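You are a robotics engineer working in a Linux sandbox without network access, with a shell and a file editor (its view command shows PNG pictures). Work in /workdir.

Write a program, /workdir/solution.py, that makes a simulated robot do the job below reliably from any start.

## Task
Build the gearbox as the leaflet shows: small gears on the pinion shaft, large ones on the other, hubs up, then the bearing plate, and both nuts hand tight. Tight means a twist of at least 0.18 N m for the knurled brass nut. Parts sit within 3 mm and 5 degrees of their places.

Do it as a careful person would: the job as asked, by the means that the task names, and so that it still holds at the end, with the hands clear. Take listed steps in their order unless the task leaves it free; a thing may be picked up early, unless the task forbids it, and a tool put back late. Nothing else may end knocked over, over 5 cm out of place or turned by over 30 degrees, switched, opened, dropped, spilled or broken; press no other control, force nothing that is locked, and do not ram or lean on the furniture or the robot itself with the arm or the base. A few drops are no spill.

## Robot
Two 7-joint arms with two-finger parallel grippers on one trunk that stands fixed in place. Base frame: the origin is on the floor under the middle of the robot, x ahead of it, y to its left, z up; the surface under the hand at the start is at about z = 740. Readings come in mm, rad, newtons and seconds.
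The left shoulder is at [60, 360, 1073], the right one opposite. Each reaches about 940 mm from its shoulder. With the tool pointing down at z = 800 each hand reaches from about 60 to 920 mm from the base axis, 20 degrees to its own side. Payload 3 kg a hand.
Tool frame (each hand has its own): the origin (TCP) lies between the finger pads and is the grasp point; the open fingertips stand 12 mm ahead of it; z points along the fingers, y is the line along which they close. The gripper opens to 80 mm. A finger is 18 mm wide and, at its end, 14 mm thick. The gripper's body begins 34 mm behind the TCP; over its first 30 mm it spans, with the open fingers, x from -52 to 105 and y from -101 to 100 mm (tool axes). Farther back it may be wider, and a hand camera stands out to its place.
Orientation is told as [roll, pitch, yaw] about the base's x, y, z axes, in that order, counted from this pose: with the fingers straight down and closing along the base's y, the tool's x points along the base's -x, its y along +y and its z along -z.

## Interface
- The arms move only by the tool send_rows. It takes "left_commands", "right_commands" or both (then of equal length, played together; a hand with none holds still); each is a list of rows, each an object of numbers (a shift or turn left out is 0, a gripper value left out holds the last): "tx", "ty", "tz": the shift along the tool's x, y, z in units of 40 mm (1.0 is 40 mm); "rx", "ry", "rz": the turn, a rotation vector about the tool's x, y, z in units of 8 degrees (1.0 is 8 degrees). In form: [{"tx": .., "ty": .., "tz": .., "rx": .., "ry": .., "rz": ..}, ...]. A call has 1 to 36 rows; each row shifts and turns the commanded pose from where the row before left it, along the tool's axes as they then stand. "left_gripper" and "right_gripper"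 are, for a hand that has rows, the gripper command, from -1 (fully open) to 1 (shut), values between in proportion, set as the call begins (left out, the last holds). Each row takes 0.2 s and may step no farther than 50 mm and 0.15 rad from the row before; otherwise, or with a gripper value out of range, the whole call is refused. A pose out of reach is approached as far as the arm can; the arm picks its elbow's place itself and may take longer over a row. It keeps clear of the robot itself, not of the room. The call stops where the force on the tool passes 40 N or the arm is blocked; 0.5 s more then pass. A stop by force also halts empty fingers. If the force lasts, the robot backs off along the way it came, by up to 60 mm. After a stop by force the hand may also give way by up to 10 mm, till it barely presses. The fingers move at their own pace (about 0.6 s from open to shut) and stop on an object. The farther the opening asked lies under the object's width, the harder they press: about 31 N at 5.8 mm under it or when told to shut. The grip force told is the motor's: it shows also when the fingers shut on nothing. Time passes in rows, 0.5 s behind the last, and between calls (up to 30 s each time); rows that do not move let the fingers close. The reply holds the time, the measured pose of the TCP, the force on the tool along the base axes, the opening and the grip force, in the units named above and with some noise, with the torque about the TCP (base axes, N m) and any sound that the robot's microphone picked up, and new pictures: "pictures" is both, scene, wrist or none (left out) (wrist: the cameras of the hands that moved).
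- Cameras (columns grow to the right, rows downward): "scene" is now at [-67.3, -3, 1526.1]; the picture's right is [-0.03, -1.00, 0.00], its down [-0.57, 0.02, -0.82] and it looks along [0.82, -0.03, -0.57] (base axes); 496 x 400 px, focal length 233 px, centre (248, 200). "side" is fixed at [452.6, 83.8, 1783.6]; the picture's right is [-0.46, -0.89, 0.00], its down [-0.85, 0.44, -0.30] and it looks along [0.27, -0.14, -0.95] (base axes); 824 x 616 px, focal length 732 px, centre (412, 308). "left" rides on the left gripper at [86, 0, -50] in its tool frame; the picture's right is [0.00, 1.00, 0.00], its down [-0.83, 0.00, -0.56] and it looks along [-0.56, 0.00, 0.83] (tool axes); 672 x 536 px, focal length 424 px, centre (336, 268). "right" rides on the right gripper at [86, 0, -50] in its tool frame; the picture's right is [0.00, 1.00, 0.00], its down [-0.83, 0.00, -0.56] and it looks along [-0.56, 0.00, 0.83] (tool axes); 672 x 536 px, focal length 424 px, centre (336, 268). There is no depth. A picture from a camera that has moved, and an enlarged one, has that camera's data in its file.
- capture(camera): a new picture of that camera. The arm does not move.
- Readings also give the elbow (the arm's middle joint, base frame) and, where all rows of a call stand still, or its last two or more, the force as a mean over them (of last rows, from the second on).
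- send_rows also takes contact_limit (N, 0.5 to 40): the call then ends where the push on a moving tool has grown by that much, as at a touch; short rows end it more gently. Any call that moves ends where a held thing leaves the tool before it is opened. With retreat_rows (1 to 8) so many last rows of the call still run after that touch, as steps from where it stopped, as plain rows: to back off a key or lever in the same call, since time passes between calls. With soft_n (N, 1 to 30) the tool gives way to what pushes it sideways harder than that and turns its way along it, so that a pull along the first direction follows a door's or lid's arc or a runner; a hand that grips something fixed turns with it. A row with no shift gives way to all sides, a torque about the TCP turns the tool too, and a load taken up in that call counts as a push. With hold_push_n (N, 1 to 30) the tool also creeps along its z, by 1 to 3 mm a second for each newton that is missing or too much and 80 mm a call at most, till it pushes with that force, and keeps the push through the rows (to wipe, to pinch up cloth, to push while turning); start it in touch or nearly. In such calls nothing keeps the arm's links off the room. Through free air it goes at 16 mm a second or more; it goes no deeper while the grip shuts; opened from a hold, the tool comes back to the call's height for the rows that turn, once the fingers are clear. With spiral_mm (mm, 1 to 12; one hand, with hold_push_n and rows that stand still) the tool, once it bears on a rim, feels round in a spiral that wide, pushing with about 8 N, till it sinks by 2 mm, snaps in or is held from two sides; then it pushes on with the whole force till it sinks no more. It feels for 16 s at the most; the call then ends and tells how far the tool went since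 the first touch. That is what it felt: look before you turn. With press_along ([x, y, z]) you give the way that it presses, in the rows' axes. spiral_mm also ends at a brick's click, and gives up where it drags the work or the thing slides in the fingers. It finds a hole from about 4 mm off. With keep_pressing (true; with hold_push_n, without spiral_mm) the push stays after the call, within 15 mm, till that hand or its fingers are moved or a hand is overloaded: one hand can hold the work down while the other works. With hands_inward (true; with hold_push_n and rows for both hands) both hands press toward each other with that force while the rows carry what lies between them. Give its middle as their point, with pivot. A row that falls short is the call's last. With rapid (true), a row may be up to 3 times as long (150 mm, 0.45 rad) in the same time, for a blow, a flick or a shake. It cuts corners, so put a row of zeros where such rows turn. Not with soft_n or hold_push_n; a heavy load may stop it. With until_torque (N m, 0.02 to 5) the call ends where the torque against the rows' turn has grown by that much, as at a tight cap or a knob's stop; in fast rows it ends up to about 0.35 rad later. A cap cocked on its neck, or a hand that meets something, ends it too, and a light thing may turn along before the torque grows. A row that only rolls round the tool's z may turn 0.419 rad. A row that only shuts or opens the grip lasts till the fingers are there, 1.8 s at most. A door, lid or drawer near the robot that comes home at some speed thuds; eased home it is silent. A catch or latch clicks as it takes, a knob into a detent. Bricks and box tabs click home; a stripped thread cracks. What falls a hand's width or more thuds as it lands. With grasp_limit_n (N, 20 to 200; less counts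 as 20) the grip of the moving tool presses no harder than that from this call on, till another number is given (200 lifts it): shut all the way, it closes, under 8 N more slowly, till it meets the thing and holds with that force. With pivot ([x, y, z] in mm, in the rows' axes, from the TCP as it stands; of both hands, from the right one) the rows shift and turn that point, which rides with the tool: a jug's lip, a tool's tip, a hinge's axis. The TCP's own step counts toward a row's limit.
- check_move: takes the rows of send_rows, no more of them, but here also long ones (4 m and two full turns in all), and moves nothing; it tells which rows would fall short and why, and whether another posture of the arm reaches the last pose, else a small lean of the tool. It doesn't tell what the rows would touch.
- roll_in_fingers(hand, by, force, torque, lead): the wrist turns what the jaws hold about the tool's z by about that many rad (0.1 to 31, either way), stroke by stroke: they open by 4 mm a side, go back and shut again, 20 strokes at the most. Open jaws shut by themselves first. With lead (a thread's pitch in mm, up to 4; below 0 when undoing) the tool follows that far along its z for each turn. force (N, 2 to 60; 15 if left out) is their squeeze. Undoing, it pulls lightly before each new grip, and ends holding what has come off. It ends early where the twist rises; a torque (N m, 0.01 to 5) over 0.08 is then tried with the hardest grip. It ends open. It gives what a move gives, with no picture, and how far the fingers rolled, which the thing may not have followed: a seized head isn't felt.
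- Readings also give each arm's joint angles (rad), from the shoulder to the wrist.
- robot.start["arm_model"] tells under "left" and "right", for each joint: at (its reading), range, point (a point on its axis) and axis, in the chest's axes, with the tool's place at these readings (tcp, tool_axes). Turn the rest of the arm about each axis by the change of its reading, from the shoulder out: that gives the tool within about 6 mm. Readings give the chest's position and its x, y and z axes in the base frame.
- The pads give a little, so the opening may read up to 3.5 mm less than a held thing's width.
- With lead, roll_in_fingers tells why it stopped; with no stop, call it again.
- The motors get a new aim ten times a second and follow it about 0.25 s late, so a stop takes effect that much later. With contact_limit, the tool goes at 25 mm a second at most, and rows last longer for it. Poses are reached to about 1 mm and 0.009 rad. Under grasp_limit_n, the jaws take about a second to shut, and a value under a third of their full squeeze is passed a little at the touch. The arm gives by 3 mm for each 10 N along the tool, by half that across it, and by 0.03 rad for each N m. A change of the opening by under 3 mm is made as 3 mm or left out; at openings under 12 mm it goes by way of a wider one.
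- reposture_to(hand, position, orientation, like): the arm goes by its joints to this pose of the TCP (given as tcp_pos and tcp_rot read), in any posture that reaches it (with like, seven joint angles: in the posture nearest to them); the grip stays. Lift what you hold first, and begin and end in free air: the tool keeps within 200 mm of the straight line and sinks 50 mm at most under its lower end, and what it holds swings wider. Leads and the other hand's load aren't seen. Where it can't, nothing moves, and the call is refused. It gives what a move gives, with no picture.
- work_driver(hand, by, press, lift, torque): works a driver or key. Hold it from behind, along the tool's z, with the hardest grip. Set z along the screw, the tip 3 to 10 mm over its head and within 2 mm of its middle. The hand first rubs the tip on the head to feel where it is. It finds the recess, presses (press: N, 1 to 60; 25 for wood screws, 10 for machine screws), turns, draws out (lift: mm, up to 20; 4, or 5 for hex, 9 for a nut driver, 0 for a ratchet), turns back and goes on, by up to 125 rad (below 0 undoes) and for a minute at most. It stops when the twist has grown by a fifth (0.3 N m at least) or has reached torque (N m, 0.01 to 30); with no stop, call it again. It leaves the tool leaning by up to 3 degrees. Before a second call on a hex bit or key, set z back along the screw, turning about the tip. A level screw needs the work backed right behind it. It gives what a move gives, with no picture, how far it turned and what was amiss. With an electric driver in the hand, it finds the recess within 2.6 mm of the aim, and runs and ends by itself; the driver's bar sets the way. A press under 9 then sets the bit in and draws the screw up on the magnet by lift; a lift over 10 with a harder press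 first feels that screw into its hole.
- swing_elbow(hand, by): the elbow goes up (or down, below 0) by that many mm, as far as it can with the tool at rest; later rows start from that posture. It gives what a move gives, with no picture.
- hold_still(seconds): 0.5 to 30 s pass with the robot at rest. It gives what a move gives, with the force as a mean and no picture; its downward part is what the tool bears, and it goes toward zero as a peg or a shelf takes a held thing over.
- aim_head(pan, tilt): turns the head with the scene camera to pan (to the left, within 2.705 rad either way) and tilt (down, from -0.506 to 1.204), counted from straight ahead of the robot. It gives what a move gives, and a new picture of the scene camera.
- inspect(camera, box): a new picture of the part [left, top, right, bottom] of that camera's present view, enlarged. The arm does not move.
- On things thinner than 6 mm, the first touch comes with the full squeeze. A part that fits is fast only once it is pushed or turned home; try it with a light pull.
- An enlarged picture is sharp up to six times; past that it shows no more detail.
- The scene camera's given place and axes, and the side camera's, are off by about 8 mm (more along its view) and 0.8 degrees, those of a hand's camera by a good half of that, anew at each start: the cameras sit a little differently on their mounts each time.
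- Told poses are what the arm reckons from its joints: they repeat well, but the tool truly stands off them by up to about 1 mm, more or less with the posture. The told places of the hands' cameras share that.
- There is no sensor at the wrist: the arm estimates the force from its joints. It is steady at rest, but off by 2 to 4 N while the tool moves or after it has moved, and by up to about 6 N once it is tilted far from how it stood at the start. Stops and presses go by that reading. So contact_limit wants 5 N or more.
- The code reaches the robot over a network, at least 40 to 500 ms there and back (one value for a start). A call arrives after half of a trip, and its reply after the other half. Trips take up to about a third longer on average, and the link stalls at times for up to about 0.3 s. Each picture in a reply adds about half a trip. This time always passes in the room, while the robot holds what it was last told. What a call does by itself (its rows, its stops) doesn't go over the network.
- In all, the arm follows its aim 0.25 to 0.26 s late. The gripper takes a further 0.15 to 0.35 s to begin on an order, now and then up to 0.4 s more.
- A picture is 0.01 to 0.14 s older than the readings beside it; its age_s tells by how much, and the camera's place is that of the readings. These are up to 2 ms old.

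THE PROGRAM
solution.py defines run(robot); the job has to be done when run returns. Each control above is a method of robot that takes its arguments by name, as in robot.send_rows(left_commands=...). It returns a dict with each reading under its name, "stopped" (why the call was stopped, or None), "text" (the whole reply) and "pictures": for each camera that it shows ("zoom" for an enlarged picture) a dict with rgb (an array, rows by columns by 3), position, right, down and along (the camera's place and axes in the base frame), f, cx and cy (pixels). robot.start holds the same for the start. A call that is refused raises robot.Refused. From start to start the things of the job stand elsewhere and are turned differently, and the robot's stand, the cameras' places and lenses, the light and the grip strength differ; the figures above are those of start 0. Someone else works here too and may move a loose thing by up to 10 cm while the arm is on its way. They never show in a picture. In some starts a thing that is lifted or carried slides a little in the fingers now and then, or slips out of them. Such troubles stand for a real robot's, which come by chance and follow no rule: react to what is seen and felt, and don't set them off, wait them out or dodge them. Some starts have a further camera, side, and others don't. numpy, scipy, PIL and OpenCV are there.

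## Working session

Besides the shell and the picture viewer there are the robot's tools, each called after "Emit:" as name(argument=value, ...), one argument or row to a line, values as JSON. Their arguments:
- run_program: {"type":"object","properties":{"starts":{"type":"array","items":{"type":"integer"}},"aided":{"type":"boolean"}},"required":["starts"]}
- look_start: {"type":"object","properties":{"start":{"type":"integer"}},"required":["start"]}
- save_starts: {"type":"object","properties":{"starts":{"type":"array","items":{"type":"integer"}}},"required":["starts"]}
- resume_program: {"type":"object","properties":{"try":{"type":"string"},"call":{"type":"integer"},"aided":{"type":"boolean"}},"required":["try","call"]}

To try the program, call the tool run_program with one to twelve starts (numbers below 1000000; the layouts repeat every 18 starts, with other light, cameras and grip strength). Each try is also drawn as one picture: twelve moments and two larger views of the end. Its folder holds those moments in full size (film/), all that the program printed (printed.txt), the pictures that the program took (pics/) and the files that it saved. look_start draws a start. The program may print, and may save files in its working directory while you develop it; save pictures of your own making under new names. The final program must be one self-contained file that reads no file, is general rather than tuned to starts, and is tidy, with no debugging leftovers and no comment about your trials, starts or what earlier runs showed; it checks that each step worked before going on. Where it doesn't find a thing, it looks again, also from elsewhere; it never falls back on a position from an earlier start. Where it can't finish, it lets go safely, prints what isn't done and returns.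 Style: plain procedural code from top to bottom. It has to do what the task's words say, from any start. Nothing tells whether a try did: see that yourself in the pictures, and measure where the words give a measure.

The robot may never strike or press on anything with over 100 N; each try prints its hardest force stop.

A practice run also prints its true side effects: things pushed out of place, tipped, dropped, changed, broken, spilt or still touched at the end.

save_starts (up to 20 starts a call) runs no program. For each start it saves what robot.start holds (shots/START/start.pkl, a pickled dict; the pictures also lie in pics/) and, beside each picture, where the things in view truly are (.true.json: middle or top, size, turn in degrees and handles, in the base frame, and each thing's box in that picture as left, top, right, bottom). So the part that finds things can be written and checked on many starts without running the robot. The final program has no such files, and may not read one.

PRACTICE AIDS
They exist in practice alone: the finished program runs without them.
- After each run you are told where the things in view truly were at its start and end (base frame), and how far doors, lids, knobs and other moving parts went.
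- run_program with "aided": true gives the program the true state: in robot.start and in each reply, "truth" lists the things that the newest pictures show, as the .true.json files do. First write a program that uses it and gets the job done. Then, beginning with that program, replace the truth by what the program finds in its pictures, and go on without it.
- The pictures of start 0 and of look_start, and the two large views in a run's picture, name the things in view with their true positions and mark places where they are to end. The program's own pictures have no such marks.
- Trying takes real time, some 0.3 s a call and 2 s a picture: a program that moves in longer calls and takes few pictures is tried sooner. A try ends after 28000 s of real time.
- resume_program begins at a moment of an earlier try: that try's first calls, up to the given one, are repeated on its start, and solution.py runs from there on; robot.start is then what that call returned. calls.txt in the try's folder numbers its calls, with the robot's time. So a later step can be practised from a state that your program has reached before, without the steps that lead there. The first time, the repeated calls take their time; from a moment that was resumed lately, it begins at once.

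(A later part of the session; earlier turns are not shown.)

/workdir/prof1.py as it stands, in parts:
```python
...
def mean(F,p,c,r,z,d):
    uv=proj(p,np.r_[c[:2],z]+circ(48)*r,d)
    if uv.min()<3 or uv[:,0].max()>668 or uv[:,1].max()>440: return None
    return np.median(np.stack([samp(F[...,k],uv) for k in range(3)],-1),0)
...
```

View /workdir/pics/a.png

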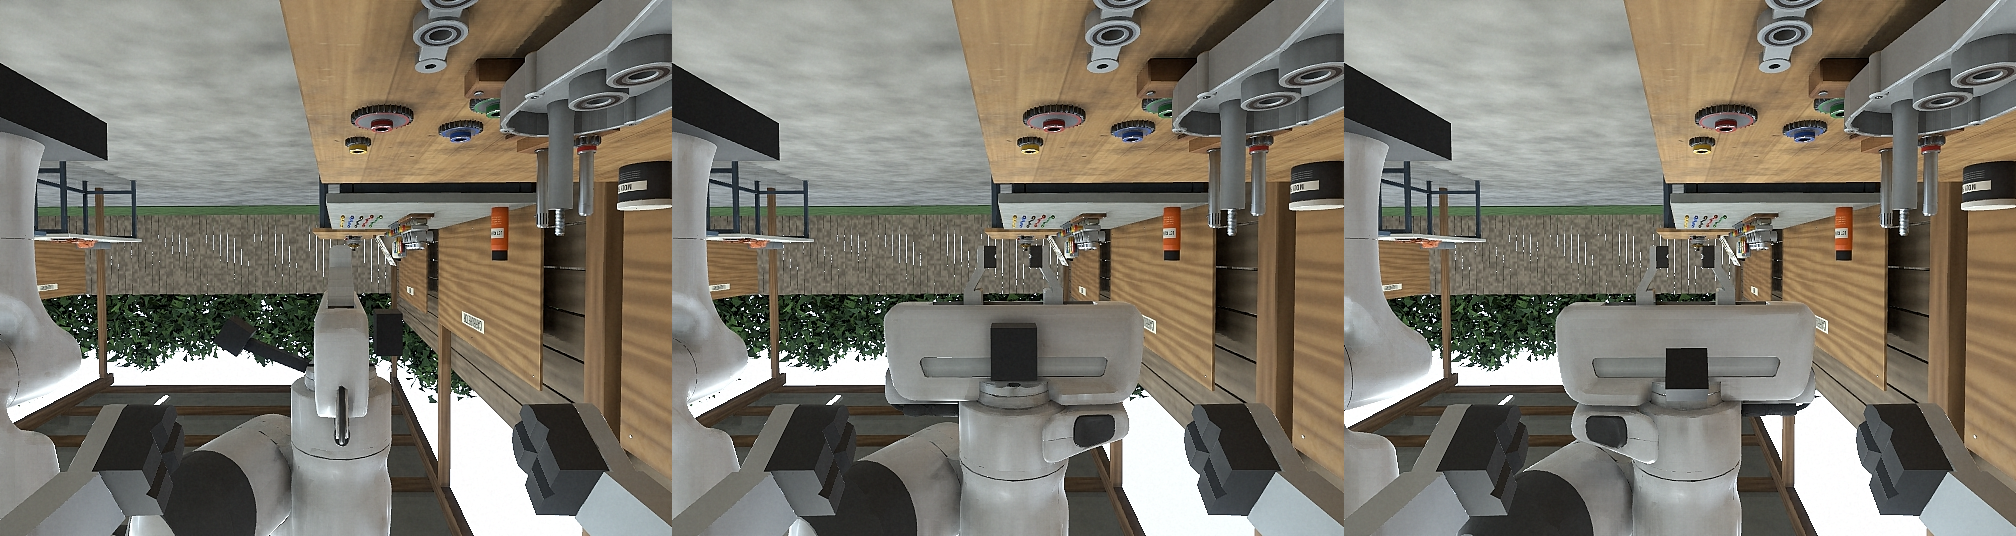

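```bash
cd /workdir && cat > src/a_head.py <<'E'
"""Builds the gearbox of the leaflet: shafts, gears, bearing plate, nuts.

All lengths are in mm, in the robot's base frame. A pose is a pair (position, axes). A part's own
origin is the middle of its underside, with z along its bore; the plate's and the housing's origin
lies on the splined shaft's axis, with x towards the pinion shaft.
"""
import cv2
import numpy as np
from scipy import ndimage
from scipy.spatial.transform import Rotation

TABLE = 740.0
UP = np.array([0.0, 0.0, 1.0])
DOWN_AXES = np.diag([-1.0, 1.0, -1.0])
SIDE = {'left': 1.0, 'right': -1.0}
BENCH = (530.0, 940.0, -560.0, 480.0)  # x and y limits of where parts are looked for

# Places along the housing, and the heights of its features above the table.
SPLINED, PINION, STUDS = 0.0, 48.0, (-54.0, 92.0)
BEARING_TOP, POST_TOP, STUD_TOP = 48.0, 124.0, 150.0

# The parts in the leaflet's order. seat: place along the housing and height of the underside.
PARTS = {
    'splined shaft': dict(kind='shaft', radius=10.5, height=122.0, seat=(SPLINED, 31.0)),
    'pinion shaft': dict(kind='shaft', radius=15.0, height=112.0, seat=(PINION, 31.0)),
    'large red gear': dict(kind='gear', paint='red', radius=37.0, height=18.0, seat=(SPLINED, 51.0)),
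    'large yellow gear': dict(kind='gear', paint='yellow', radius=33.0, height=18.0, seat=(SPLINED, 69.0)),
    'small yellow gear': dict(kind='gear', paint='yellow', radius=19.0, height=18.0, seat=(PINION, 69.0)),
    'large green gear': dict(kind='gear', paint='green', radius=30.0, height=18.0, seat=(SPLINED, 87.0)),
    'small green gear': dict(kind='gear', paint='green', radius=22.0, height=18.0, seat=(PINION, 87.0)),
    'large blue gear': dict(kind='gear', paint='blue', radius=28.0, height=18.0, seat=(SPLINED, 105.0)),
    'small blue gear': dict(kind='gear', paint='blue', radius=24.0, height=18.0, seat=(PINION, 105.0)),
    'bearing plate': dict(kind='plate', radius=19.0, height=12.0, seat=(SPLINED, POST_TOP)),
    'first nut': dict(kind='nut', radius=13.0, height=14.0, seat=(STUDS[0], 134.0)),
    'second nut': dict(kind='nut', radius=13.0, height=14.0, seat=(STUDS[1], 134.0)),
}
HOUSING = dict(kind='housing')

state = {}


# ---------------------------------------------------------------- geometry

def turned(rotvec):
    return Rotation.from_rotvec(rotvec).as_matrix()


def rotvec_of(axes):
    return Rotation.from_matrix(axes).as_rotvec()


def unit(v):
    return v / np.linalg.norm(v, axis=-1, keepdims=True)


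def circle(count):
    angles = np.arange(count) * 2 * np.pi / count
    return np.stack([np.cos(angles), np.sin(angles), 0 * angles], axis=1)


def placed(pose, points):
    return pose[0] + np.asarray(points, float) @ pose[1].T


def combined(outer, inner):
    return placed(outer, inner[0]), outer[1] @ inner[1]


def inverted(pose):
    return -pose[0] @ pose[1], pose[1].T


def flat_pose(x, y, z=TABLE, yaw=0.0):
    return np.array([x, y, z], float), turned(UP * yaw)


def tilt_of(axes):
    return np.arccos(np.clip(axes[2, 2], -1, 1))


def gap(a, b):
    return np.hypot(a[0] - b[0], a[1] - b[1])

E
cat > src/b_see.py <<'E'

# ---------------------------------------------------------------- pictures

def camera_of(view):
    """The camera's pose, with the error of its mount taken out."""
    mount = state['mount'][view['hand']]
    return combined(view['told'], (mount[:3], turned(mount[3:])))


def project(view, points):
    position, axes = camera_of(view)
    local = (points - position) @ axes
    return view['f'] * local[..., :2] / np.maximum(local[..., 2:], 1.0) + view['centre']


def make_view(picture, hand, tool, opening):
    axes = turned(rotvec_of(np.array([picture['right'], picture['down'], picture['along']], float).T))
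    view = dict(hand=hand, tool=tool, opening=opening, rgb=picture['rgb'], f=picture['f'],
                told=(np.array(picture['position'], float), axes),
                centre=np.array([picture['cx'], picture['cy']]) - 0.5)
    develop(view)
    return view


def develop(view):
    """Adds maps of brightness and colour to a view. They are NaN where the fingers are."""
    smooth = cv2.GaussianBlur(view['rgb'].astype(np.float32), (0, 0), 0.7)
    log = np.log(smooth * state['gains'][view['hand']] + 12).astype(np.float32)
    hidden = np.zeros(log.shape[:2], np.uint8)
    half = view['opening'] / 2
    for side in (-1, 1):
        corners = [(x, side * (half + y), z) for x in (-10.5, 10.5)
                   for y, z in ((-0.5, 13), (15, 13), (-0.5, -12), (18, -6), (34, -36), (12, -36))]
        outline = project(view, placed(view['tool'], corners)).round().astype(np.int32)
        cv2.fillConvexPoly(hidden, cv2.convexHull(outline), 1)
    log[hidden > 0] = np.nan
    redness = log[..., 0] - log[..., 1]
    warmth = (log[..., 0] + log[..., 1]) / 2 - log[..., 2]
    view['maps'] = dict(
        light=log.mean(axis=2),
        red=np.maximum(redness - 0.55 * abs(warmth), 0),
        green=np.maximum(-redness - 0.55 * abs(warmth), 0),
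        yellow=np.maximum(warmth - 1.9 * abs(redness), 0),
        blue=np.maximum(-warmth, 0),
        grey=np.clip(1 - np.hypot(redness, warmth) / 0.5, 0, 1),
        not_wood=np.minimum(np.hypot(redness - 0.24, warmth - 0.46) / 0.35, 1))


def sample(view, feature, points):
    pixels = project(view, points)
    return ndimage.map_coordinates(view['maps'][feature], [pixels[..., 1], pixels[..., 0]], order=1, cval=np.nan)


def level_grid(z, box, step):
    x, y = np.meshgrid(np.arange(box[0], box[1], step), np.arange(box[2], box[3], step), indexing='ij')
    return np.stack([x, y, np.full(x.shape, z)], axis=-1)


def from_above(view, feature, grid):
    pixels = project(view, grid).astype(np.float32)
    return cv2.remap(view['maps'][feature], pixels[..., 0], pixels[..., 1], cv2.INTER_LINEAR, borderValue=np.nan)


def ring_contrast(image, step, inner, outer, margin):
    """At every cell, by how much a ring around it stands out from what borders on the ring."""
    half = int((outer + margin) / step) + 1
    radius = np.hypot(*np.mgrid[-half:half + 1, -half:half + 1]) * step
    ring = (radius >= inner) & (radius <= outer)
    border = (radius >= inner - margin) & (radius <= outer + margin) & ~ring
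    seen = np.isfinite(image).astype(np.float32)
    means = []
    for mask in (ring, border):
        kernel = (mask / mask.sum()).astype(np.float32)
        share = cv2.filter2D(seen, -1, kernel, borderType=cv2.BORDER_CONSTANT)
        total = cv2.filter2D(np.nan_to_num(image), -1, kernel, borderType=cv2.BORDER_CONSTANT)
        means.append(np.where(share > 0.6, total / np.maximum(share, 0.6), np.nan))
    return np.nan_to_num(means[0] - means[1])


def peaks(score, grid, least, count):
    tops = np.argwhere((score == ndimage.maximum_filter(score, 11)) & (score > least))
    tops = sorted(map(tuple, tops), key=lambda cell: -score[cell])
    return [grid[cell] for cell in tops[:count]]


def mean_seen(values):
    seen = np.isfinite(values)
    return values[seen].mean() if seen.mean() > 0.4 else np.nan


# ---------------------------------------------------------------- fitting a part's edges

EDGE_STEP = 0.125
_REACH = np.arange(-3, 3.01, EDGE_STEP)
_RISE = _REACH * np.exp(-_REACH ** 2 / 0.6)
_RIDGE = (1 - _REACH ** 2 / 1.7) * np.exp(-_REACH ** 2 / 3.4)
_RIDGE -= _RIDGE.mean()
PROFILES = {name: 2 * k / abs(k).sum() for name, k in
            dict(rise=_RISE, fall=-_RISE, ridge=_RIDGE, trough=-_RIDGE).items()}


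def rings_of(part):
    """The circles that show on a part: (feature, profile, least contrast, x of middle, radius, height)."""
    if part['kind'] == 'housing':
        return [('light', 'trough', 0.12, x, 12.86, BEARING_TOP) for x in (SPLINED, PINION)]
    if part['kind'] == 'plate':
        return ([('light', 'trough', 0.12, x, 12.86, 12.0) for x in (SPLINED, PINION)]
                + [('light', 'rise', 0.12, x, 4.6, 10.0) for x in STUDS])
    if part['kind'] == 'nut':
        return [('light', 'rise', 0.15, 0.0, 4.1, 14.0), ('yellow', 'fall', 0.08, 0.0, 12.6, 13.5)]
    rings = [(part['paint'], 'rise', 0.04, 0.0, 9.2, 18.0), (part['paint'], 'fall', 0.04, 0.0, 12.1, 18.0)]
    if part['radius'] > 23:
        rings.append((part['paint'], 'ridge', 0.04, 0.0, part['radius'] - 7, 9.0))
    return rings


def marks_of(part, eye):
    """Edge points that show from eye, in the part's frame: (feature, profile, least, points, normals, tangents)."""
    marks = []
    for feature, profile, least, x, radius, height in rings_of(part):
        normals = circle(int(24 + 1.5 * radius))
        points = normals * radius + (x, 0, height)
        shows = np.ones(len(points), bool)
        if part['kind'] == 'gear' and profile == 'ridge':
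            for level in (13.5, 18.0):
                passing = points + (eye - points) * (level - height) / (eye[2] - height)
                shows &= np.hypot(passing[:, 0], passing[:, 1]) > 14.5
        if part['kind'] == 'nut' and profile == 'fall':
            shows = ((eye - points) * normals).sum(axis=1) < 0
        marks.append((feature, profile, least, points[shows], normals[shows], np.cross(UP, normals[shows])))
    return marks


def seen_edges(view, part, pose, span):
    """Looks across each expected edge point for the real edge.

    Gives the points, the normals of the planes through the camera and the real edges, and the points'
    distances from those planes (NaN where no edge shows).
    """
    eye = camera_of(view)[0]
    offsets = np.arange(-span - 3, span + 3.01, EDGE_STEP)
    rim = len(_REACH) // 2
    found = []
    for feature, profile, least, points, normals, tangents in marks_of(part, placed(inverted(pose), eye)):
        points, normals, tangents = placed(pose, points), normals @ pose[1].T, tangents @ pose[1].T
        lines = sample(view, feature, points[:, None] + normals[:, None] * offsets[:, None])
        response = sum(weight * lines[:, i:i + len(offsets) - 2 * rim] for i, weight in enumerate(PROFILES[profile]))
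        in_view = np.isfinite(response[:, response.shape[1] // 2])
        response = np.nan_to_num(response)
        real = points + normals * offsets[rim + response.argmax(axis=1), None]
        planes = unit(np.cross(real - eye, tangents))
        misses = np.where(response.max(axis=1) > least, ((points - real) * planes).sum(axis=1), np.nan)
        found.append((points[in_view], planes[in_view], misses[in_view]))
    return [np.concatenate(column) for column in zip(*found)]


def robust_step(slopes, misses, freedom, drift, scale):
    """The change that brings the misses to zero, heedless of outliers; freedom bounds drift + change."""
    use = np.isfinite(misses)
    slopes, misses = slopes[use], misses[use]
    prior = np.diag(1 / np.asarray(freedom, float) ** 2)
    change = np.zeros(len(freedom))
    for _ in range(8):
        weights = 1 / (1 + ((misses + slopes @ change) / scale) ** 2) / 0.4 ** 2
        change = -np.linalg.solve(slopes.T @ (slopes * weights[:, None]) + prior,
                                  slopes.T @ (weights * misses) + prior @ drift)
    return change


def fit(views, part, pose, freedom, frame=None, spans=(3.0, 1.5, 1.0)):
    """Moves a pose onto the edges in the views. freedom: likely shifts and turns, in frame (origin, axes).

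    Gives the pose and the share of the edge points in view that agree with it.
    """
    origin, axes = frame or (pose[0], np.eye(3))
    drift, agree = np.zeros(6), 0.0
    for span in spans:
        points, planes, misses = map(np.concatenate, zip(*[seen_edges(view, part, pose, span) for view in views]))
        if np.isfinite(misses).sum() < 12:
            return pose, 0.0
        slopes = np.hstack([planes @ axes, np.cross(points - origin, planes) @ axes])
        change = robust_step(slopes, misses, freedom, drift, span / 4)
        drift += change
        turn = turned(axes @ change[3:])
        pose = origin + turn @ (pose[0] - origin) + axes @ change[:3], turn @ pose[1]
        origin = origin + axes @ change[:3]
        pixel = np.linalg.norm(pose[0] - camera_of(views[0])[0]) / views[0]['f']
        agree = (abs(np.nan_to_num(misses + slopes @ change, nan=9.0)) < 0.15 + 0.5 * pixel).mean()
    return pose, agree


def on_level(part):
    """The freedom of a part that lies flat at a known height."""
    return 10, 10, 1e-3, 1e-5, 1e-5, 0.2 if part['kind'] in ('plate', 'housing') else 1e-5

E
cat > off.py <<'E'
import pickle,glob,numpy as np,time
for f in ('a_head','b_see'): exec(open(f'/workdir/src/{f}.py').read())
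import os
if os.path.exists('/workdir/src/c_find.py'): exec(open('/workdir/src/c_find.py').read())
from PIL import Image
def load(f): return pickle.load(open(f,'rb'))
cal=load('/workdir/cal.pkl')
STARTS=(1,2,3,4,5,6,7,13)
def use(s):
    state['mount']={h:cal[s,h][0] for h in SIDE};state['gains']={h:(cal[s,h][3].mean()/cal[s,h][3]).astype(np.float32) for h in SIDE}
    state['housing']=flat_pose(760,-94.2,740,np.pi/2)
def vw(f):
    p=load(f);v=make_view(p,p['hand'],p['tcp'],p['w']);v['truth']={t['name'].replace(' marked',''):t for t in p['truth']};return v
E
cat > t1.py <<'E'
exec(open('off.py').read())
import collections
D=collections.defaultdict(list)
for s in STARTS:
    use(s)
    for f in sorted(glob.glob(f'runs/011_start{s}/*_hi.pkl')+glob.glob(f'runs/011_start{s}/*_lo.pkl')):
        v=vw(f)
        for n,t in v['truth'].items():
            if 'shaft' in n: continue
            part=PARTS['first nut' if 'nut' in n else n];c=t['centre']
            pose=flat_pose(c[0],c[1])
            if 'plate' in n:
                yaw=np.radians(t['yaw']+180);pose=flat_pose(c[0]-19*np.cos(yaw),c[1]-19*np.sin(yaw),740,yaw)
            uv=project(v,pose[0]+[0,0,10])
            if not(100<uv[0]<570 and 80<uv[1]<480): continue
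            q,a=fit([v],part,pose,on_level(part))
            D[n,'fit'].append([*(q[0]-pose[0])[:2],a])
            if a<.4: print('low',f,n,round(a,2));continue
            # free radius / height of each ring
            rs=rings_of(part)
            for k,r in enumerate(rs):
                old=rings_of;rings_of=lambda p:[r]
                P,N,m=seen_edges(v,part,q,1.0);rings_of=old
                ok=np.isfinite(m)
                if ok.sum()<15: continue
                rad=unit((P-placed(q,[r[3],0,r[5]])))
                J=np.c_[(N*rad).sum(1),N[:,2]]
                ch=robust_step(J,m,[5,5],np.zeros(2),.2)
                D[n,k].append([r[4]+ch[0],r[5]+ch[1],np.nanmedian(abs(m+J@ch))])
for k in sorted(D,key=str):
    a=np.array(D[k]);print(k,len(a),'med',np.round(np.median(a,0),2),'sd',np.round(a.std(0),2),'min',np.round(a.min(0),2) if k[1]=='fit' else '')
E
python t1.py
```

```text
Traceback (most recent call last):
  File "/workdir/t1.py", line 10, in <module>
    part=PARTS['first nut' if 'nut' in n else n];c=t['centre']
         ~~~~~^^^^^^^^^^^^^^^^^^^^^^^^^^^^^^^^^^
KeyError: 'leaflet'
```

```bash
cd /workdir && sed -i "s/if 'shaft' in n: continue/if not any(k in n for k in ('gear','nut','plate')): continue/" t1.py && python t1.py
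```

```text
low runs/011_start1/right_bearing_plate_hi.pkl small green gear 0.0
low runs/011_start1/right_bearing_plate_hi.pkl knurled brass nut 0.0
low runs/011_start2/left_small_green_hi.pkl small blue gear 0.0
low runs/011_start2/right_small_yellow_hi.pkl large green gear 0.0
low runs/011_start3/left_small_green_hi.pkl knurled brass nut 0.0
low runs/011_start4/right_large_red_hi.pkl small yellow gear 0.0
low runs/011_start5/left_small_blue_hi.pkl large yellow gear 0.0
low runs/011_start5/left_small_green_hi.pkl knurled brass nut 0.0
low runs/011_start6/left_large_yellow_hi.pkl knurled brass nut 0.0
low runs/011_start6/left_small_green_hi.pkl knurled brass nut 0.0
low runs/011_start6/right_bearing_plate_hi.pkl small green gear 0.0
low runs/011_start7/left_small_green_hi.pkl small blue gear 0.0
low runs/011_start13/left_large_yellow_hi.pkl knurled brass nut 0.0
('bearing plate', 'fit') 15 med [-0.32 -0.42  0.56] sd [0.31 0.47 0.09] min [-1.04 -0.95  0.46]
('bearing plate', 0) 15 med [12.49 12.11  0.05] sd [0.06 0.16 0.03] min 
('bearing plate', 1) 15 med [12.47 12.2   0.04] sd [0.04 0.16 0.02] min 
('bearing plate', 2) 15 med [4.49 9.54 0.06] sd [0.06 1.64 0.03] min 
('bearing plate', 3) 11 med [4.26 9.56 0.08] sd [0.13 0.2  0.03] min 
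('knurled brass nut', 'fit') 26 med [-0.23  0.01  0.87] sd [0.63 0.88 0.38] min [-1.94 -0.85  0.  ]
('knurled brass nut', 0) 20 med [ 4.03 13.91  0.12] sd [0.18 0.11 0.04] min 
('knurled brass nut', 1) 17 med [12.39 13.78  0.1 ] sd [0.3  0.34 0.04] min 
('large blue gear', 'fit') 24 med [-0.54  0.32  0.99] sd [0.64 0.5  0.03] min [-1.65 -0.85  0.9 ]
('large blue gear', 0) 22 med [ 9.06 18.03  0.03] sd [0.08 0.06 0.02] min 
('large blue gear', 1) 23 med [11.97 17.96  0.05] sd [0.06 0.06 0.03] min 
('large blue gear', 2) 24 med [2.111e+01 9.030e+00 2.000e-02] sd [0.07 0.04 0.02] min 
('large green gear', 'fit') 9 med [-0.43  0.07  0.98] sd [0.74 0.63 0.3 ] min [-1.48 -0.73  0.  ]
('large green gear', 0) 7 med [ 9.12 17.99  0.06] sd [0.06 0.05 0.02] min 
('large green gear', 1) 7 med [11.71 17.87  0.07] sd [0.06 0.06 0.02] min 
('large green gear', 2) 8 med [23.06  9.03  0.03] sd [0.06 0.04 0.01] min 
('large red gear', 'fit') 17 med [-0.15  0.12  1.  ] sd [0.34 0.39 0.03] min [-0.82 -0.48  0.9 ]
('large red gear', 0) 17 med [ 9.09 18.06  0.03] sd [0.07 0.06 0.01] min 
('large red gear', 1) 17 med [12.02 17.99  0.04] sd [0.07 0.06 0.02] min 
('large red gear', 2) 17 med [30.1   9.01  0.04] sd [0.12 0.04 0.01] min 
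('large yellow gear', 'fit') 30 med [-0.2   0.63  0.93] sd [0.76 1.01 0.18] min [-2.23 -0.93  0.  ]
('large yellow gear', 0) 29 med [ 9.26 17.99  0.03] sd [0.16 0.07 0.04] min 
('large yellow gear', 1) 29 med [11.78 17.96  0.05] sd [0.2  0.11 0.05] min 
('large yellow gear', 2) 29 med [26.01  8.99  0.04] sd [0.06 0.03 0.04] min 
('small blue gear', 'fit') 19 med [-0.08  0.83  0.97] sd [0.44 0.84 0.3 ] min [-0.54 -0.76  0.  ]
('small blue gear', 0) 17 med [ 9.05 18.02  0.03] sd [0.06 0.06 0.01] min 
('small blue gear', 1) 17 med [11.94 17.94  0.03] sd [0.03 0.09 0.02] min 
('small blue gear', 2) 17 med [17.03  9.04  0.02] sd [0.04 0.04 0.01] min 
('small green gear', 'fit') 18 med [0.12 0.28 0.91] sd [0.56 0.98 0.3 ] min [-1.17 -0.88  0.  ]
('small green gear', 0) 16 med [ 9.22 18.01  0.03] sd [0.06 0.01 0.01] min 
('small green gear', 1) 16 med [11.87 17.83  0.04] sd [0.06 0.08 0.01] min 
('small yellow gear', 'fit') 18 med [-0.34 -0.01  0.94] sd [0.52 0.52 0.25] min [-0.88 -0.87  0.  ]
('small yellow gear', 0) 17 med [ 9.27 17.99  0.04] sd [0.11 0.03 0.02] min 
('small yellow gear', 1) 17 med [11.81 17.96  0.04] sd [0.12 0.05 0.02] min 
```

```bash
cd /workdir && python - <<'E'
s=open('src/b_see.py').read()
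s=s.replace("x, 12.86, 12.0)","x, 12.5, 12.0)").replace("x, 4.6, 10.0)","x, 4.4, 9.7)").replace("0.0, 4.1, 14.0), ('yellow', 'fall', 0.08, 0.0, 12.6, 13.5)","0.0, 4.0, 14.0), ('yellow', 'fall', 0.08, 0.0, 12.4, 13.8)").replace("0.0, 9.2, 18.0)","0.0, 9.15, 18.0)").replace("0.0, 12.1, 18.0)","0.0, 11.9, 18.0)")
s=s.replace('''    marks = []
    for feature''','''    if part['kind'] == 'shaft':
        heights = np.linspace(38, part['height'] - 9, 30)[:, None] * UP
        return [(('light', 'grey'), 'either', 0.05, heights + 7.5 * side, np.tile(side, (30, 1)), np.tile(UP, (30, 1)))
                for side in outline_sides(eye)]
    marks = []
    for feature''')
s=s.replace('''def marks_of(''','''def outline_sides(towards_eye):
    """The directions from an upright shaft's axis to the two lines of its outline."""
    level = towards_eye * (1, 1, 0)
    along = 7.5 / np.linalg.norm(level, axis=-1, keepdims=True).clip(10)
    return [along * unit(level) + side * np.sqrt(1 - along ** 2) * np.cross(UP, unit(level)) for side in (-1, 1)]


def marks_of(''')
s=s.replace('''        lines = sample(view, feature, points[:, None] + normals[:, None] * offsets[:, None])
        response = sum(weight * lines[:, i:i + len(offsets) - 2 * rim] for i, weight in enumerate(PROFILES[profile]))
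''','''        lines = points[:, None] + normals[:, None] * offsets[:, None]
        if profile == 'either':
            response = sum(abs(profile_response(sample(view, f, lines), 'rise')) for f in feature)
        else:
            response = profile_response(sample(view, feature, lines), profile)
''')
s=s.replace('''def seen_edges(''','''def profile_response(lines, profile):
    return np.lib.stride_tricks.sliding_window_view(lines, len(_REACH), axis=1) @ PROFILES[profile]


def seen_edges(''')
open('src/b_see.py','w').write(s)
E
cat > src/c_find.py <<'E'

# ---------------------------------------------------------------- finding things on the bench

def ring_mean(view, feature, pose, radius, height, x=0.0):
    return mean_seen(sample(view, feature, placed(pose, circle(36) * radius + (x, 0, height))))


def gear_likeness(view, part, pose):
    """How well the gear's size and painted ring suit what lies at the pose."""
    radius, paint = part['radius'], part['paint']
    size = ring_mean(view, 'not_wood', pose, radius - 4.5, 7) - ring_mean(view, 'not_wood', pose, radius + 3.5, 3)
    if radius < 23:
        return size
    beside = ring_mean(view, paint, pose, radius - 3.5, 8)
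    ring = (ring_mean(view, paint, pose, radius - 7, 9) - beside) / max(ring_mean(view, paint, pose, 10.5, 18), 0.1)
    return size + 0.5 * min(ring, 1.0) - 0.15


def spot_gears(view, box, paint, base=TABLE):
    grid = level_grid(base + 18, box, 1.0)
    contrast = ring_contrast(np.minimum(from_above(view, paint, grid), 0.4), 1.0, 9.1, 12.0, 2.5)
    found = []
    for spot in peaks(contrast, grid, 0.04, 5):
        pose = flat_pose(spot[0], spot[1], base)
        likeness, name = max((np.nan_to_num(gear_likeness(view, part, pose)), name)
                             for name, part in PARTS.items() if part.get('paint') == paint)
        if likeness > 0.3 and not ring_mean(view, paint, pose, 6.0, 18) > 0.6 * ring_mean(view, paint, pose, 10.5, 18):
            pose, agree = fit([view], PARTS[name], pose, on_level(PARTS[name]))
            if agree > 0.55:
                found.append((name, pose, agree))
    return found


def spot_nuts(view, box, base=TABLE):
    part = PARTS['first nut']
    grid = level_grid(base + 14, box, 1.0)
    brass = ring_contrast(np.minimum(from_above(view, 'yellow', grid), 0.4), 1.0, 5.0, 12.0, 4.0)
    hole = -ring_contrast(from_above(view, 'light', grid), 1.0, 0.0, 3.5, 5.0)
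    found = []
    for spot in peaks(brass.clip(0) * hole.clip(0), grid, 0.02, 5):
        pose, agree = fit([view], part, flat_pose(spot[0], spot[1], base), on_level(part))
        face = min(ring_mean(view, 'yellow', pose, radius, 14) for radius in (6.5, 10.0))
        if agree > 0.5 and face > 0.12:
            found.append(('nut', pose, agree))
    return found


def seal_pairs(view, box, z):
    """Poses of two dark seal rings that lie as far apart as the shafts, taken both ways round."""
    grid = level_grid(z, box, 1.0)
    spots = peaks(-ring_contrast(from_above(view, 'light', grid), 1.0, 11.2, 14.2, 2.5), grid, 0.15, 10)
    return [(a[0], a[1], np.arctan2(b[1] - a[1], b[0] - a[0]))
            for a in spots for b in spots if abs(gap(a, b) - PINION) < 3.5]


def spot_plate(view, box, base=TABLE):
    part = PARTS['bearing plate']
    found = []
    for x, y, yaw in seal_pairs(view, box, base + 12):
        pose, agree = fit([view], part, flat_pose(x, y, base, yaw), on_level(part))
        holes = [ring_mean(view, 'light', pose, 7.0, 10, stud) - ring_mean(view, 'light', pose, 2.5, 10, stud)
                 for stud in STUDS]
        if agree > 0.6 and mean_seen(np.array(holes)) > 0.25:
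            found.append(('bearing plate', pose, agree))
    return found


def spot_housing(view):
    """The housing is where two seal rings stand in line with the wide dark ring of the big bearing."""
    best, least = None, 0.25
    for x, y, yaw in seal_pairs(view, BENCH, TABLE + BEARING_TOP):
        pose = flat_pose(x, y, TABLE, yaw)
        for shift in (-6, 0, 6):
            moved = combined(pose, flat_pose(0, shift, 0))
            dark = ring_mean(view, 'light', moved, 28, 43, 168) - ring_mean(view, 'light', moved, 19, 43, 168)
            if dark > least and ring_mean(view, 'grey', moved, 45, 20, 168) > 0.6:
                best, least = pose, dark
    return best


def shaft_likeness(views, spots):
    """For each spot, how plainly the outline of an upright shaft shows over it in all views."""
    heights = np.linspace(TABLE + 48, TABLE + 108, 9)[:, None, None] * UP
    scores = []
    for view in views:
        edges = []
        for side in outline_sides(camera_of(view)[0] - spots):
            inside, outside = (spots * (1, 1, 0) + heights + side * radius for radius in (6.3, 8.7))
            step = sum(abs(sample(view, f, inside) - sample(view, f, outside)) for f in ('light', 'grey'))
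            edges.append(np.minimum(step, 0.3))
        scores.append(np.nan_to_num(np.minimum(*edges), nan=0.03).mean(axis=0))
    return np.sqrt(scores).mean(axis=0) ** 2


def standing_shaft(views, part, near, reach):
    """The pose of a shaft that stands within reach of near, from views on two sides, or None."""
    box = near[0] - reach, near[0] + reach, near[1] - reach, near[1] + reach
    spots = level_grid(near[2], box, 0.5).reshape(-1, 3)
    likeness = shaft_likeness(views, spots)
    pose, agree = fit(views, part, flat_pose(*spots[likeness.argmax()]), on_level(part), spans=(1.2, 1.0))
    return pose if likeness.max() > 0.09 and agree > 0.45 else None


def spot_block(views):
    """The pose of the red-brown shaft block, with x towards the pinion shaft's red band, or None."""
    grid = level_grid(TABLE + 20, BENCH, 3.0)
    stack = np.array([from_above(view, 'red', grid) for view in views])
    brown = np.where(stack < 0.3, np.minimum(stack, 0.1), 0).sum(axis=0) / np.isfinite(stack).sum(axis=0).clip(1)
    x, y = np.mgrid[-30:31, -30:31] * 3.0
    best, least = None, 0.04
    for yaw in np.arange(0, np.pi, 0.06):
        u, v = abs(x * np.cos(yaw) + y * np.sin(yaw)), abs(y * np.cos(yaw) - x * np.sin(yaw))
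        block, around = (u < 62) & (v < 28), (u < 80) & (v < 48) & ((u > 68) | (v > 36))
        score = cv2.filter2D(brown, -1, block / block.sum() - around / around.sum(), borderType=cv2.BORDER_CONSTANT)
        if score.max() > least:
            spot = grid[np.unravel_index(score.argmax(), score.shape)]
            best, least = flat_pose(spot[0], spot[1], TABLE, yaw), score.max()
    return best


def band_redness(views, pose):
    points = placed(pose, np.vstack([circle(24) * 10.3 + UP * height for height in (28, 31, 34)]))
    return max(np.sort(np.nan_to_num(sample(view, 'red', points)))[-12:].mean() for view in views)


def spot_leaflet(views):
    """Floor points of the white leaflet: what is pale in every view that sees it."""
    grid = level_grid(TABLE, (BENCH[0], BENCH[1] + 160, BENCH[2], BENCH[3]), 4.0)
    seen, pale = 0, 0
    for view in views:
        light, grey = (from_above(view, feature, grid) for feature in ('light', 'grey'))
        white = (grey > 0.6) & (light > np.nanmedian(light[grey < 0.2]) + 0.1)
        pale = pale + ndimage.binary_closing(white, np.ones((7, 7))) * np.isfinite(light)
        seen = seen + np.isfinite(light)
    behind = grid[..., 0] > state['housing'][0][0] + 75
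    sheet = ndimage.binary_opening((pale == seen) & (seen > 0) & behind, np.ones((5, 5)))
    return grid[sheet & ~ndimage.binary_erosion(sheet)][::3]

E
cat > t2.py <<'E'
exec(open('off.py').read())
import collections
t0=time.time();n=0
for s in STARTS:
    use(s);seen=collections.Counter();ov=[]
    for f in sorted(glob.glob(f'runs/011_start{s}/*.pkl')):
        v=vw(f);n+=1
        det=sum([spot_gears(v,BENCH,c) for c in ('red','yellow','green','blue')],[])+spot_nuts(v,BENCH)+spot_plate(v,BENCH)
        T=[t for t in load(f)['truth']]
        for name,pose,a in det:
            c=placed(pose,[19,0,0]) if 'plate' in name else pose[0]
            m=[t for t in T if name in t['name'].replace(' marked','') and gap(t['centre'],c)<3.5]
            if not m: print('FALSE',f,name,np.round(c),round(a,2))
            elif '_ov' in f or '_c0' in f: seen[name+(str(int(m[0]['centre'][0])) if name=='nut' else '')]+=1
        for t in T:
            if any(k in t['name'] for k in('gear','nut','plate')):
                c=np.array(t['centre']);r=t['size'][0]/2
                ok=np.isfinite(sample(v,'light',c+circle(20)*(r+2))).all()
                if ok and not any(gap(placed(p,[19,0,0]) if 'plate' in nm else p[0],c)<3.5 for nm,p,a in det): print('miss',f[5:],t['name'],c,np.round(project(v,c)))
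        if '_ov1' in f or '_c0' in f:
            h=spot_housing(v)
            if h is None or gap(h[0],[760,-94])>2: print('housing',f,h)
    print(s,len(seen),dict(seen).values())
print((time.time()-t0)/n)
E
python t2.py
```

```text
miss 011_start1/left_c0.pkl knurled brass nut [773. 150. 747.] [549. 216.]
miss 011_start1/left_c2.pkl large green marked gear [ 780. -245.  749.] [301. 396.]
miss 011_start1/left_c3.pkl knurled brass nut [773. 150. 747.] [643. 219.]
miss 011_start1/left_c4.pkl knurled brass nut [773. 150. 747.] [371. 383.]
miss 011_start1/left_ov1.pkl knurled brass nut [773. 150. 747.] [462. 320.]
FALSE runs/011_start1/right_c0.pkl nut [697. 167. 740.] 0.56
miss 011_start1/right_c0.pkl knurled brass nut [773. 150. 747.] [602. 215.]
miss 011_start1/right_c2.pkl large green marked gear [ 780. -245.  749.] [303. 391.]
FALSE runs/011_start1/right_c4.pkl nut [698. 177. 740.] 0.59
miss 011_start1/right_c4.pkl knurled brass nut [773. 150. 747.] [409. 423.]
miss 011_start1/right_ov1.pkl knurled brass nut [773. 150. 747.] [510. 339.]
1 10 dict_values([4, 5, 4, 3, 2, 1, 3, 2, 3, 1])
FALSE runs/011_start2/left_c4.pkl nut [757. 242. 740.] 0.75
miss 011_start2/left_c4.pkl large yellow marked gear [711. 165. 749.] [452. 384.]
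miss 011_start2/left_c4.pkl knurled brass nut [757. 246. 747.] [423. 448.]
miss 011_start2/left_ov1.pkl knurled brass nut [663.  96. 747.] [421. 230.]
FALSE runs/011_start2/right_c4.pkl nut [711. 173. 740.] 0.59
2 10 dict_values([5, 5, 4, 4, 5, 3, 2, 3, 1, 1])
FALSE runs/011_start3/left_c4.pkl nut [727. 188. 740.] 0.55
miss 011_start3/left_c4.pkl large yellow marked gear [728. 180. 749.] [427. 406.]
FALSE runs/011_start3/left_ov1.pkl nut [702. 266. 740.] 0.94
miss 011_start3/left_ov1.pkl knurled brass nut [706. 267. 747.] [588. 280.]
FALSE runs/011_start3/right_c0.pkl nut [728. 178. 740.] 0.55
FALSE runs/011_start3/right_c4.pkl nut [725. 189. 740.] 0.63
miss 011_start3/right_c4.pkl large yellow marked gear [728. 180. 749.] [460. 431.]
3 10 dict_values([5, 5, 5, 3, 1, 2, 2, 1, 1, 1])
miss 011_start4/left_c2.pkl large blue marked gear [ 788. -403.  749.] [258. 505.]
FALSE runs/011_start4/left_c4.pkl nut [716. 214. 740.] 0.61
FALSE runs/011_start4/right_c4.pkl nut [718. 210. 740.] 0.83
miss 011_start4/right_c4.pkl knurled brass nut [792. 191. 747.] [388. 439.]
4 10 dict_values([4, 5, 5, 5, 5, 3, 2, 3, 3, 1])
FALSE runs/011_start5/left_c4.pkl nut [728. 278. 740.] 0.94
miss 011_start5/left_c4.pkl large yellow marked gear [709. 176. 749.] [463. 395.]
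miss 011_start5/left_c4.pkl knurled brass nut [731. 281. 747.] [462. 467.]
miss 011_start5/right_ov1.pkl knurled brass nut [652.  51. 747.] [411. 225.]
5 10 dict_values([4, 5, 4, 5, 4, 2, 3, 2, 1, 1])
miss 011_start6/left_c0.pkl knurled brass nut [842. 118. 747.] [497. 290.]
miss 011_start6/left_c1.pkl knurled brass nut [842. 118. 747.] [551. 240.]
miss 011_start6/left_c3.pkl knurled brass nut [842. 118. 747.] [560. 324.]
FALSE runs/011_start6/left_c4.pkl nut [739. 210. 740.] 0.58
miss 011_start6/left_c4.pkl knurled brass nut [842. 118. 747.] [273. 391.]
miss 011_start6/left_ov1.pkl knurled brass nut [842. 118. 747.] [421. 385.]
miss 011_start6/left_small_green_hi.pkl knurled brass nut [842. 118. 747.] [365. 421.]
miss 011_start6/right_c0.pkl knurled brass nut [842. 118. 747.] [527. 275.]
miss 011_start6/right_c1.pkl knurled brass nut [842. 118. 747.] [595. 225.]
FALSE runs/011_start6/right_c2.pkl small yellow gear [ 710. -442.  740.] 0.6
FALSE runs/011_start6/right_c2.pkl nut [ 713. -446.  740.] 0.56
miss 011_start6/right_c3.pkl knurled brass nut [842. 118. 747.] [606. 305.]
miss 011_start6/right_c4.pkl knurled brass nut [842. 118. 747.] [304. 410.]
miss 011_start6/right_ov1.pkl knurled brass nut [842. 118. 747.] [459. 383.]
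6 10 dict_values([4, 5, 5, 5, 1, 1, 3, 3, 1, 1])
FALSE runs/011_start7/left_c2.pkl large blue gear [ 737. -391.  740.] 0.9
miss 011_start7/left_c2.pkl large blue marked gear [ 736. -395.  749.] [208. 489.]
FALSE runs/011_start7/left_small_green_hi.pkl nut [790. 276. 740.] 1.0
FALSE runs/011_start7/right_c4.pkl nut [703. 180. 740.] 0.65
FALSE runs/011_start7/right_c4.pkl nut [793. 272. 740.] 0.9
miss 011_start7/right_c4.pkl knurled brass nut [794. 275. 747.] [413. 485.]
7 10 dict_values([5, 5, 5, 3, 3, 3, 3, 3, 1, 1])
FALSE runs/011_start13/left_c0.pkl nut [721. 208. 740.] 0.52
miss 011_start13/left_c0.pkl knurled brass nut [829. 134. 747.] [520. 275.]
miss 011_start13/left_c1.pkl knurled brass nut [829. 134. 747.] [588. 227.]
FALSE runs/011_start13/left_c3.pkl small green gear [ 716. -212.  740.] 0.56
miss 011_start13/left_c3.pkl knurled brass nut [829. 134. 747.] [595. 305.]
miss 011_start13/left_c4.pkl knurled brass nut [829. 134. 747.] [302. 400.]
miss 011_start13/left_ov1.pkl knurled brass nut [829. 134. 747.] [443. 374.]
FALSE runs/011_start13/right_bearing_plate_hi.pkl nut [604. 128. 740.] 0.95
miss 011_start13/right_bearing_plate_hi.pkl knurled brass nut [606. 131. 747.] [324. 519.]
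miss 011_start13/right_c0.pkl knurled brass nut [829. 134. 747.] [548. 269.]
miss 011_start13/right_c1.pkl knurled brass nut [829. 134. 747.] [623. 218.]
FALSE runs/011_start13/right_c2.pkl small yellow gear [ 617. -362.  740.] 0.91
miss 011_start13/right_c3.pkl knurled brass nut [829. 134. 747.] [633. 289.]
FALSE runs/011_start13/right_c4.pkl small green gear [579. 195. 740.] 0.99
FALSE runs/011_start13/right_c4.pkl nut [606. 126. 740.] 0.98
FALSE runs/011_start13/right_c4.pkl nut [718. 215. 740.] 0.51
miss 011_start13/right_c4.pkl small green marked gear [579. 201. 749.] [639. 396.]
miss 011_start13/right_c4.pkl knurled brass nut [606. 131. 747.] [602. 346.]
miss 011_start13/right_c4.pkl knurled brass nut [829. 134. 747.] [332. 413.]
miss 011_start13/right_ov1.pkl knurled brass nut [829. 134. 747.] [474. 372.]
13 10 dict_values([4, 5, 4, 5, 3, 2, 1, 3, 1, 1])
0.4730398841932708
```

```bash
cd /workdir && python - <<'E'
s=open('src/c_find.py').read()
s=s.replace('''        face = min(ring_mean(view, 'yellow', pose, radius, 14) for radius in (6.5, 10.0))
        if agree > 0.5 and face > 0.12:
''','''        face = sample(view, 'yellow', placed(pose, np.vstack([circle(24) * radius + 14 * UP for radius in (7, 10)])))
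        if agree > 0.5 and mean_seen(face) > 0.12 and (face < 0.3 * mean_seen(face)).mean() < 0.1:
''')
s=s.replace('''def spot_housing(view):''','''def spot_loose_parts(view):
    """The gears, nuts and plate that lie flat on the bench where the view is steep enough to trust."""
    eye = camera_of(view)[0]
    reach = 1.35 * (eye[2] - TABLE)
    box = (max(BENCH[0] - 30, eye[0] - reach - 60), min(BENCH[1], eye[0] + reach + 60),
           max(BENCH[2], eye[1] - reach - 60), min(BENCH[3], eye[1] + reach + 60))
    if box[1] - box[0] < 60 or box[3] - box[2] < 60:
        return []
    found = spot_nuts(view, box) + spot_plate(view, box)
    for paint in ('red', 'yellow', 'green', 'blue'):
        found += spot_gears(view, box, paint)
    return [(name, pose, agree) for name, pose, agree in found if gap(pose[0], eye) < reach]


def spot_housing(view):''')
open('src/c_find.py','w').write(s)
s=open('t2.py').read()
s=s.replace("det=sum([spot_gears(v,BENCH,c) for c in ('red','yellow','green','blue')],[])+spot_nuts(v,BENCH)+spot_plate(v,BENCH)","det=spot_loose_parts(v);eye=camera_of(v)[0]").replace("<3.5","<6").replace("if ok and not","if ok and gap(c,eye)<1.3*(eye[2]-740) and gap(c,[760,74])>105 and not")
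open('t2.py','w').write(s)
E
python t2.py
cat > t3.py <<'E'
exec(open('off.py').read())
ims=[]
for s in STARTS:
    use(s);V={k:vw(f'runs/011_start{s}/{k}.pkl') for k in('right_ov0','right_ov1','right_c0','left_ov0','left_ov1','left_c0','rack0','rack_pin','rack_spl','right_c3')}
    ov=[V[k] for k in('right_ov0','right_ov1','right_c0')]
    b=spot_block(ov);T=V['rack0']['truth'];o=[]
    for sg in(-1,1):
        p=combined(b,flat_pose(35*sg,0,8));red=band_redness(ov,p)
        n='pinion shaft' if gap(p[0],T['pinion shaft']['centre'])<20 else 'splined shaft'
        o+=[n[:3],round(red,2),np.round(p[0][:2]-T[n]['centre'][:2],1)]
        for vs in ([V['right_c3'],V['rack0']],[V['rack_pin'],V['rack_spl']],[V['right_c3'],V['rack_'+n[:3]]]):
            q=standing_shaft(vs,PARTS[n],p[0],12)
            o+=[None if q is None else np.round(q[0][:2]-T[n]['centre'][:2],1)]
    print(s,*o)
    L=spot_leaflet([V[k] for k in('right_ov0','right_ov1','right_c0','left_ov0','left_ov1','left_c0')])
    g=level_grid(740.,(530,1100,-560,480),2.5);im=np.zeros(g.shape,np.uint8)
    for k in('left_ov0','right_ov0','right_c0'):
        px=project(V[k],g).astype(np.float32);a=cv2.remap(V[k]['rgb'],px[...,0],px[...,1],1);m=np.isfinite(from_above(V[k],'light',g));im[m]=a[m]
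    for p in L: cv2.circle(im,(int((p[1]+560)/2.5),int((p[0]-530)/2.5)),2,(255,0,0),-1)
    ims.append(im[::-1,::-1])
Image.fromarray(np.vstack([np.hstack(ims[:4]),np.hstack(ims[4:])])).save('pics/a.png')
E
python t3.py
```

```text
miss 011_start1/left_c2.pkl large green marked gear [ 780. -245.  749.] [301. 396.]
miss 011_start1/right_c2.pkl large green marked gear [ 780. -245.  749.] [303. 391.]
1 9 dict_values([4, 4, 5, 3, 2, 2, 3, 3, 1])
2 10 dict_values([4, 4, 5, 5, 5, 3, 2, 3, 1, 1])
miss 011_start3/left_c4.pkl large yellow marked gear [728. 180. 749.] [427. 406.]
3 10 dict_values([5, 5, 5, 3, 3, 1, 2, 1, 1, 1])
4 10 dict_values([5, 5, 5, 4, 5, 3, 2, 3, 3, 1])
miss 011_start5/left_c4.pkl large yellow marked gear [709. 176. 749.] [463. 395.]
miss 011_start5/right_ov1.pkl knurled brass nut [652.  51. 747.] [411. 225.]
5 10 dict_values([4, 4, 5, 4, 5, 3, 2, 2, 1, 1])
6 10 dict_values([5, 4, 5, 5, 1, 1, 3, 3, 1, 1])
7 10 dict_values([5, 5, 5, 3, 3, 3, 3, 3, 1, 1])
13 10 dict_values([4, 5, 4, 5, 1, 3, 2, 3, 1, 1])
0.3495330754448386Traceback (most recent call last):
  File "/workdir/t3.py", line 8, in <module>
    p=combined(b,flat_pose(35*sg,0,8));red=band_redness(ov,p)
  File "<string>", line 66, in combined
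  File "<string>", line 62, in placed
TypeError: 'NoneType' object is not subscriptable
```

View /workdir/pics/a.png

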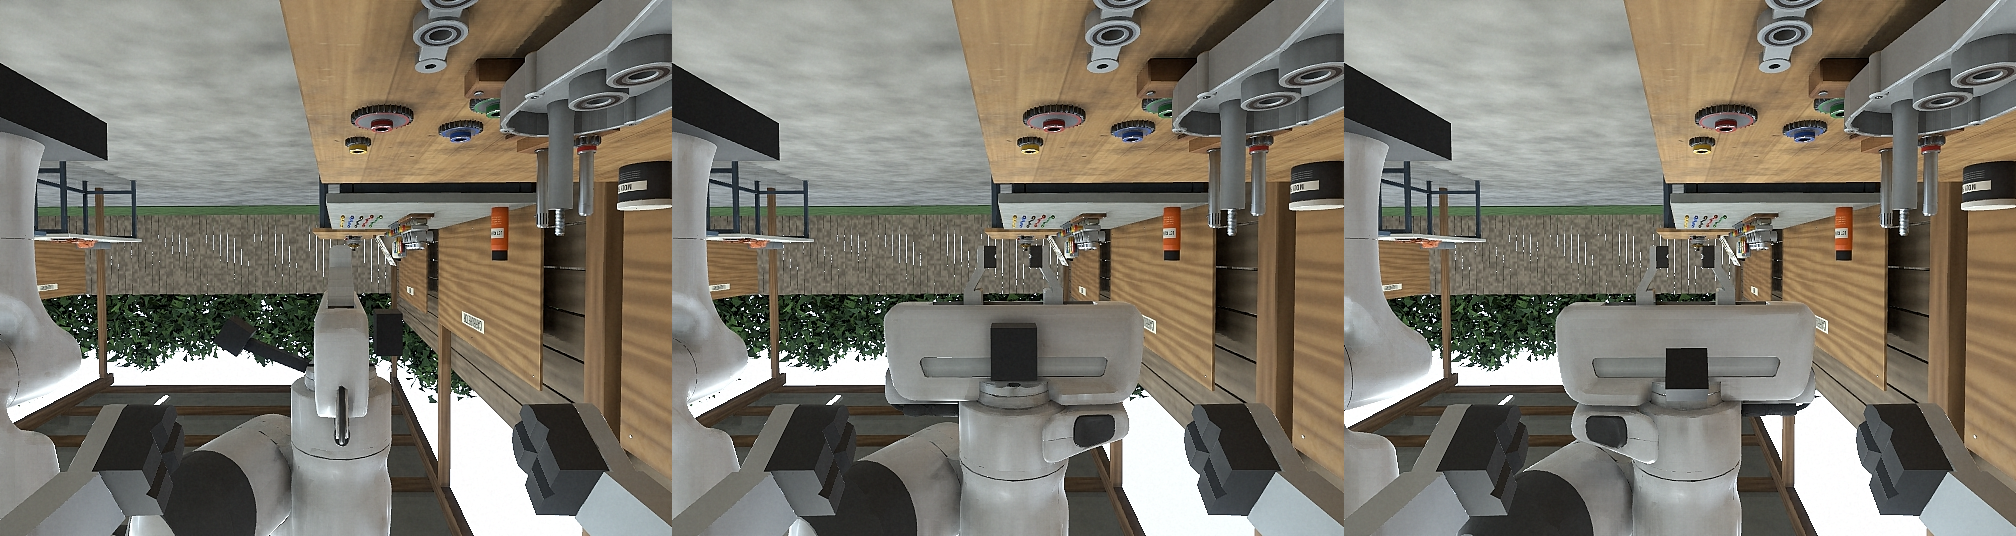

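```bash
cd /workdir && cat > t4.py <<'E'
exec(open('off.py').read())
ims=[]
for s in STARTS:
    use(s);V={k:vw(f'runs/011_start{s}/{k}.pkl') for k in('right_ov0','right_ov1','right_c0')}
    g=level_grid(760.,(640,1000,-480,0),1.5)
    a=from_above(V['right_ov0'],'red',g)
    px=project(V['right_ov0'],g).astype(np.float32);im=cv2.remap(V['right_ov0']['rgb'],px[...,0],px[...,1],1)
    ims.append(np.vstack([im[::-1,::-1],np.dstack([(np.nan_to_num(a,nan=.1)*1500).clip(0,255).astype(np.uint8)[::-1,::-1]]*3)]))
Image.fromarray(np.vstack([np.hstack(ims[:4]),np.hstack(ims[4:])])).save('pics/a.png')
E
python t4.py
```

```text
(no output)
```

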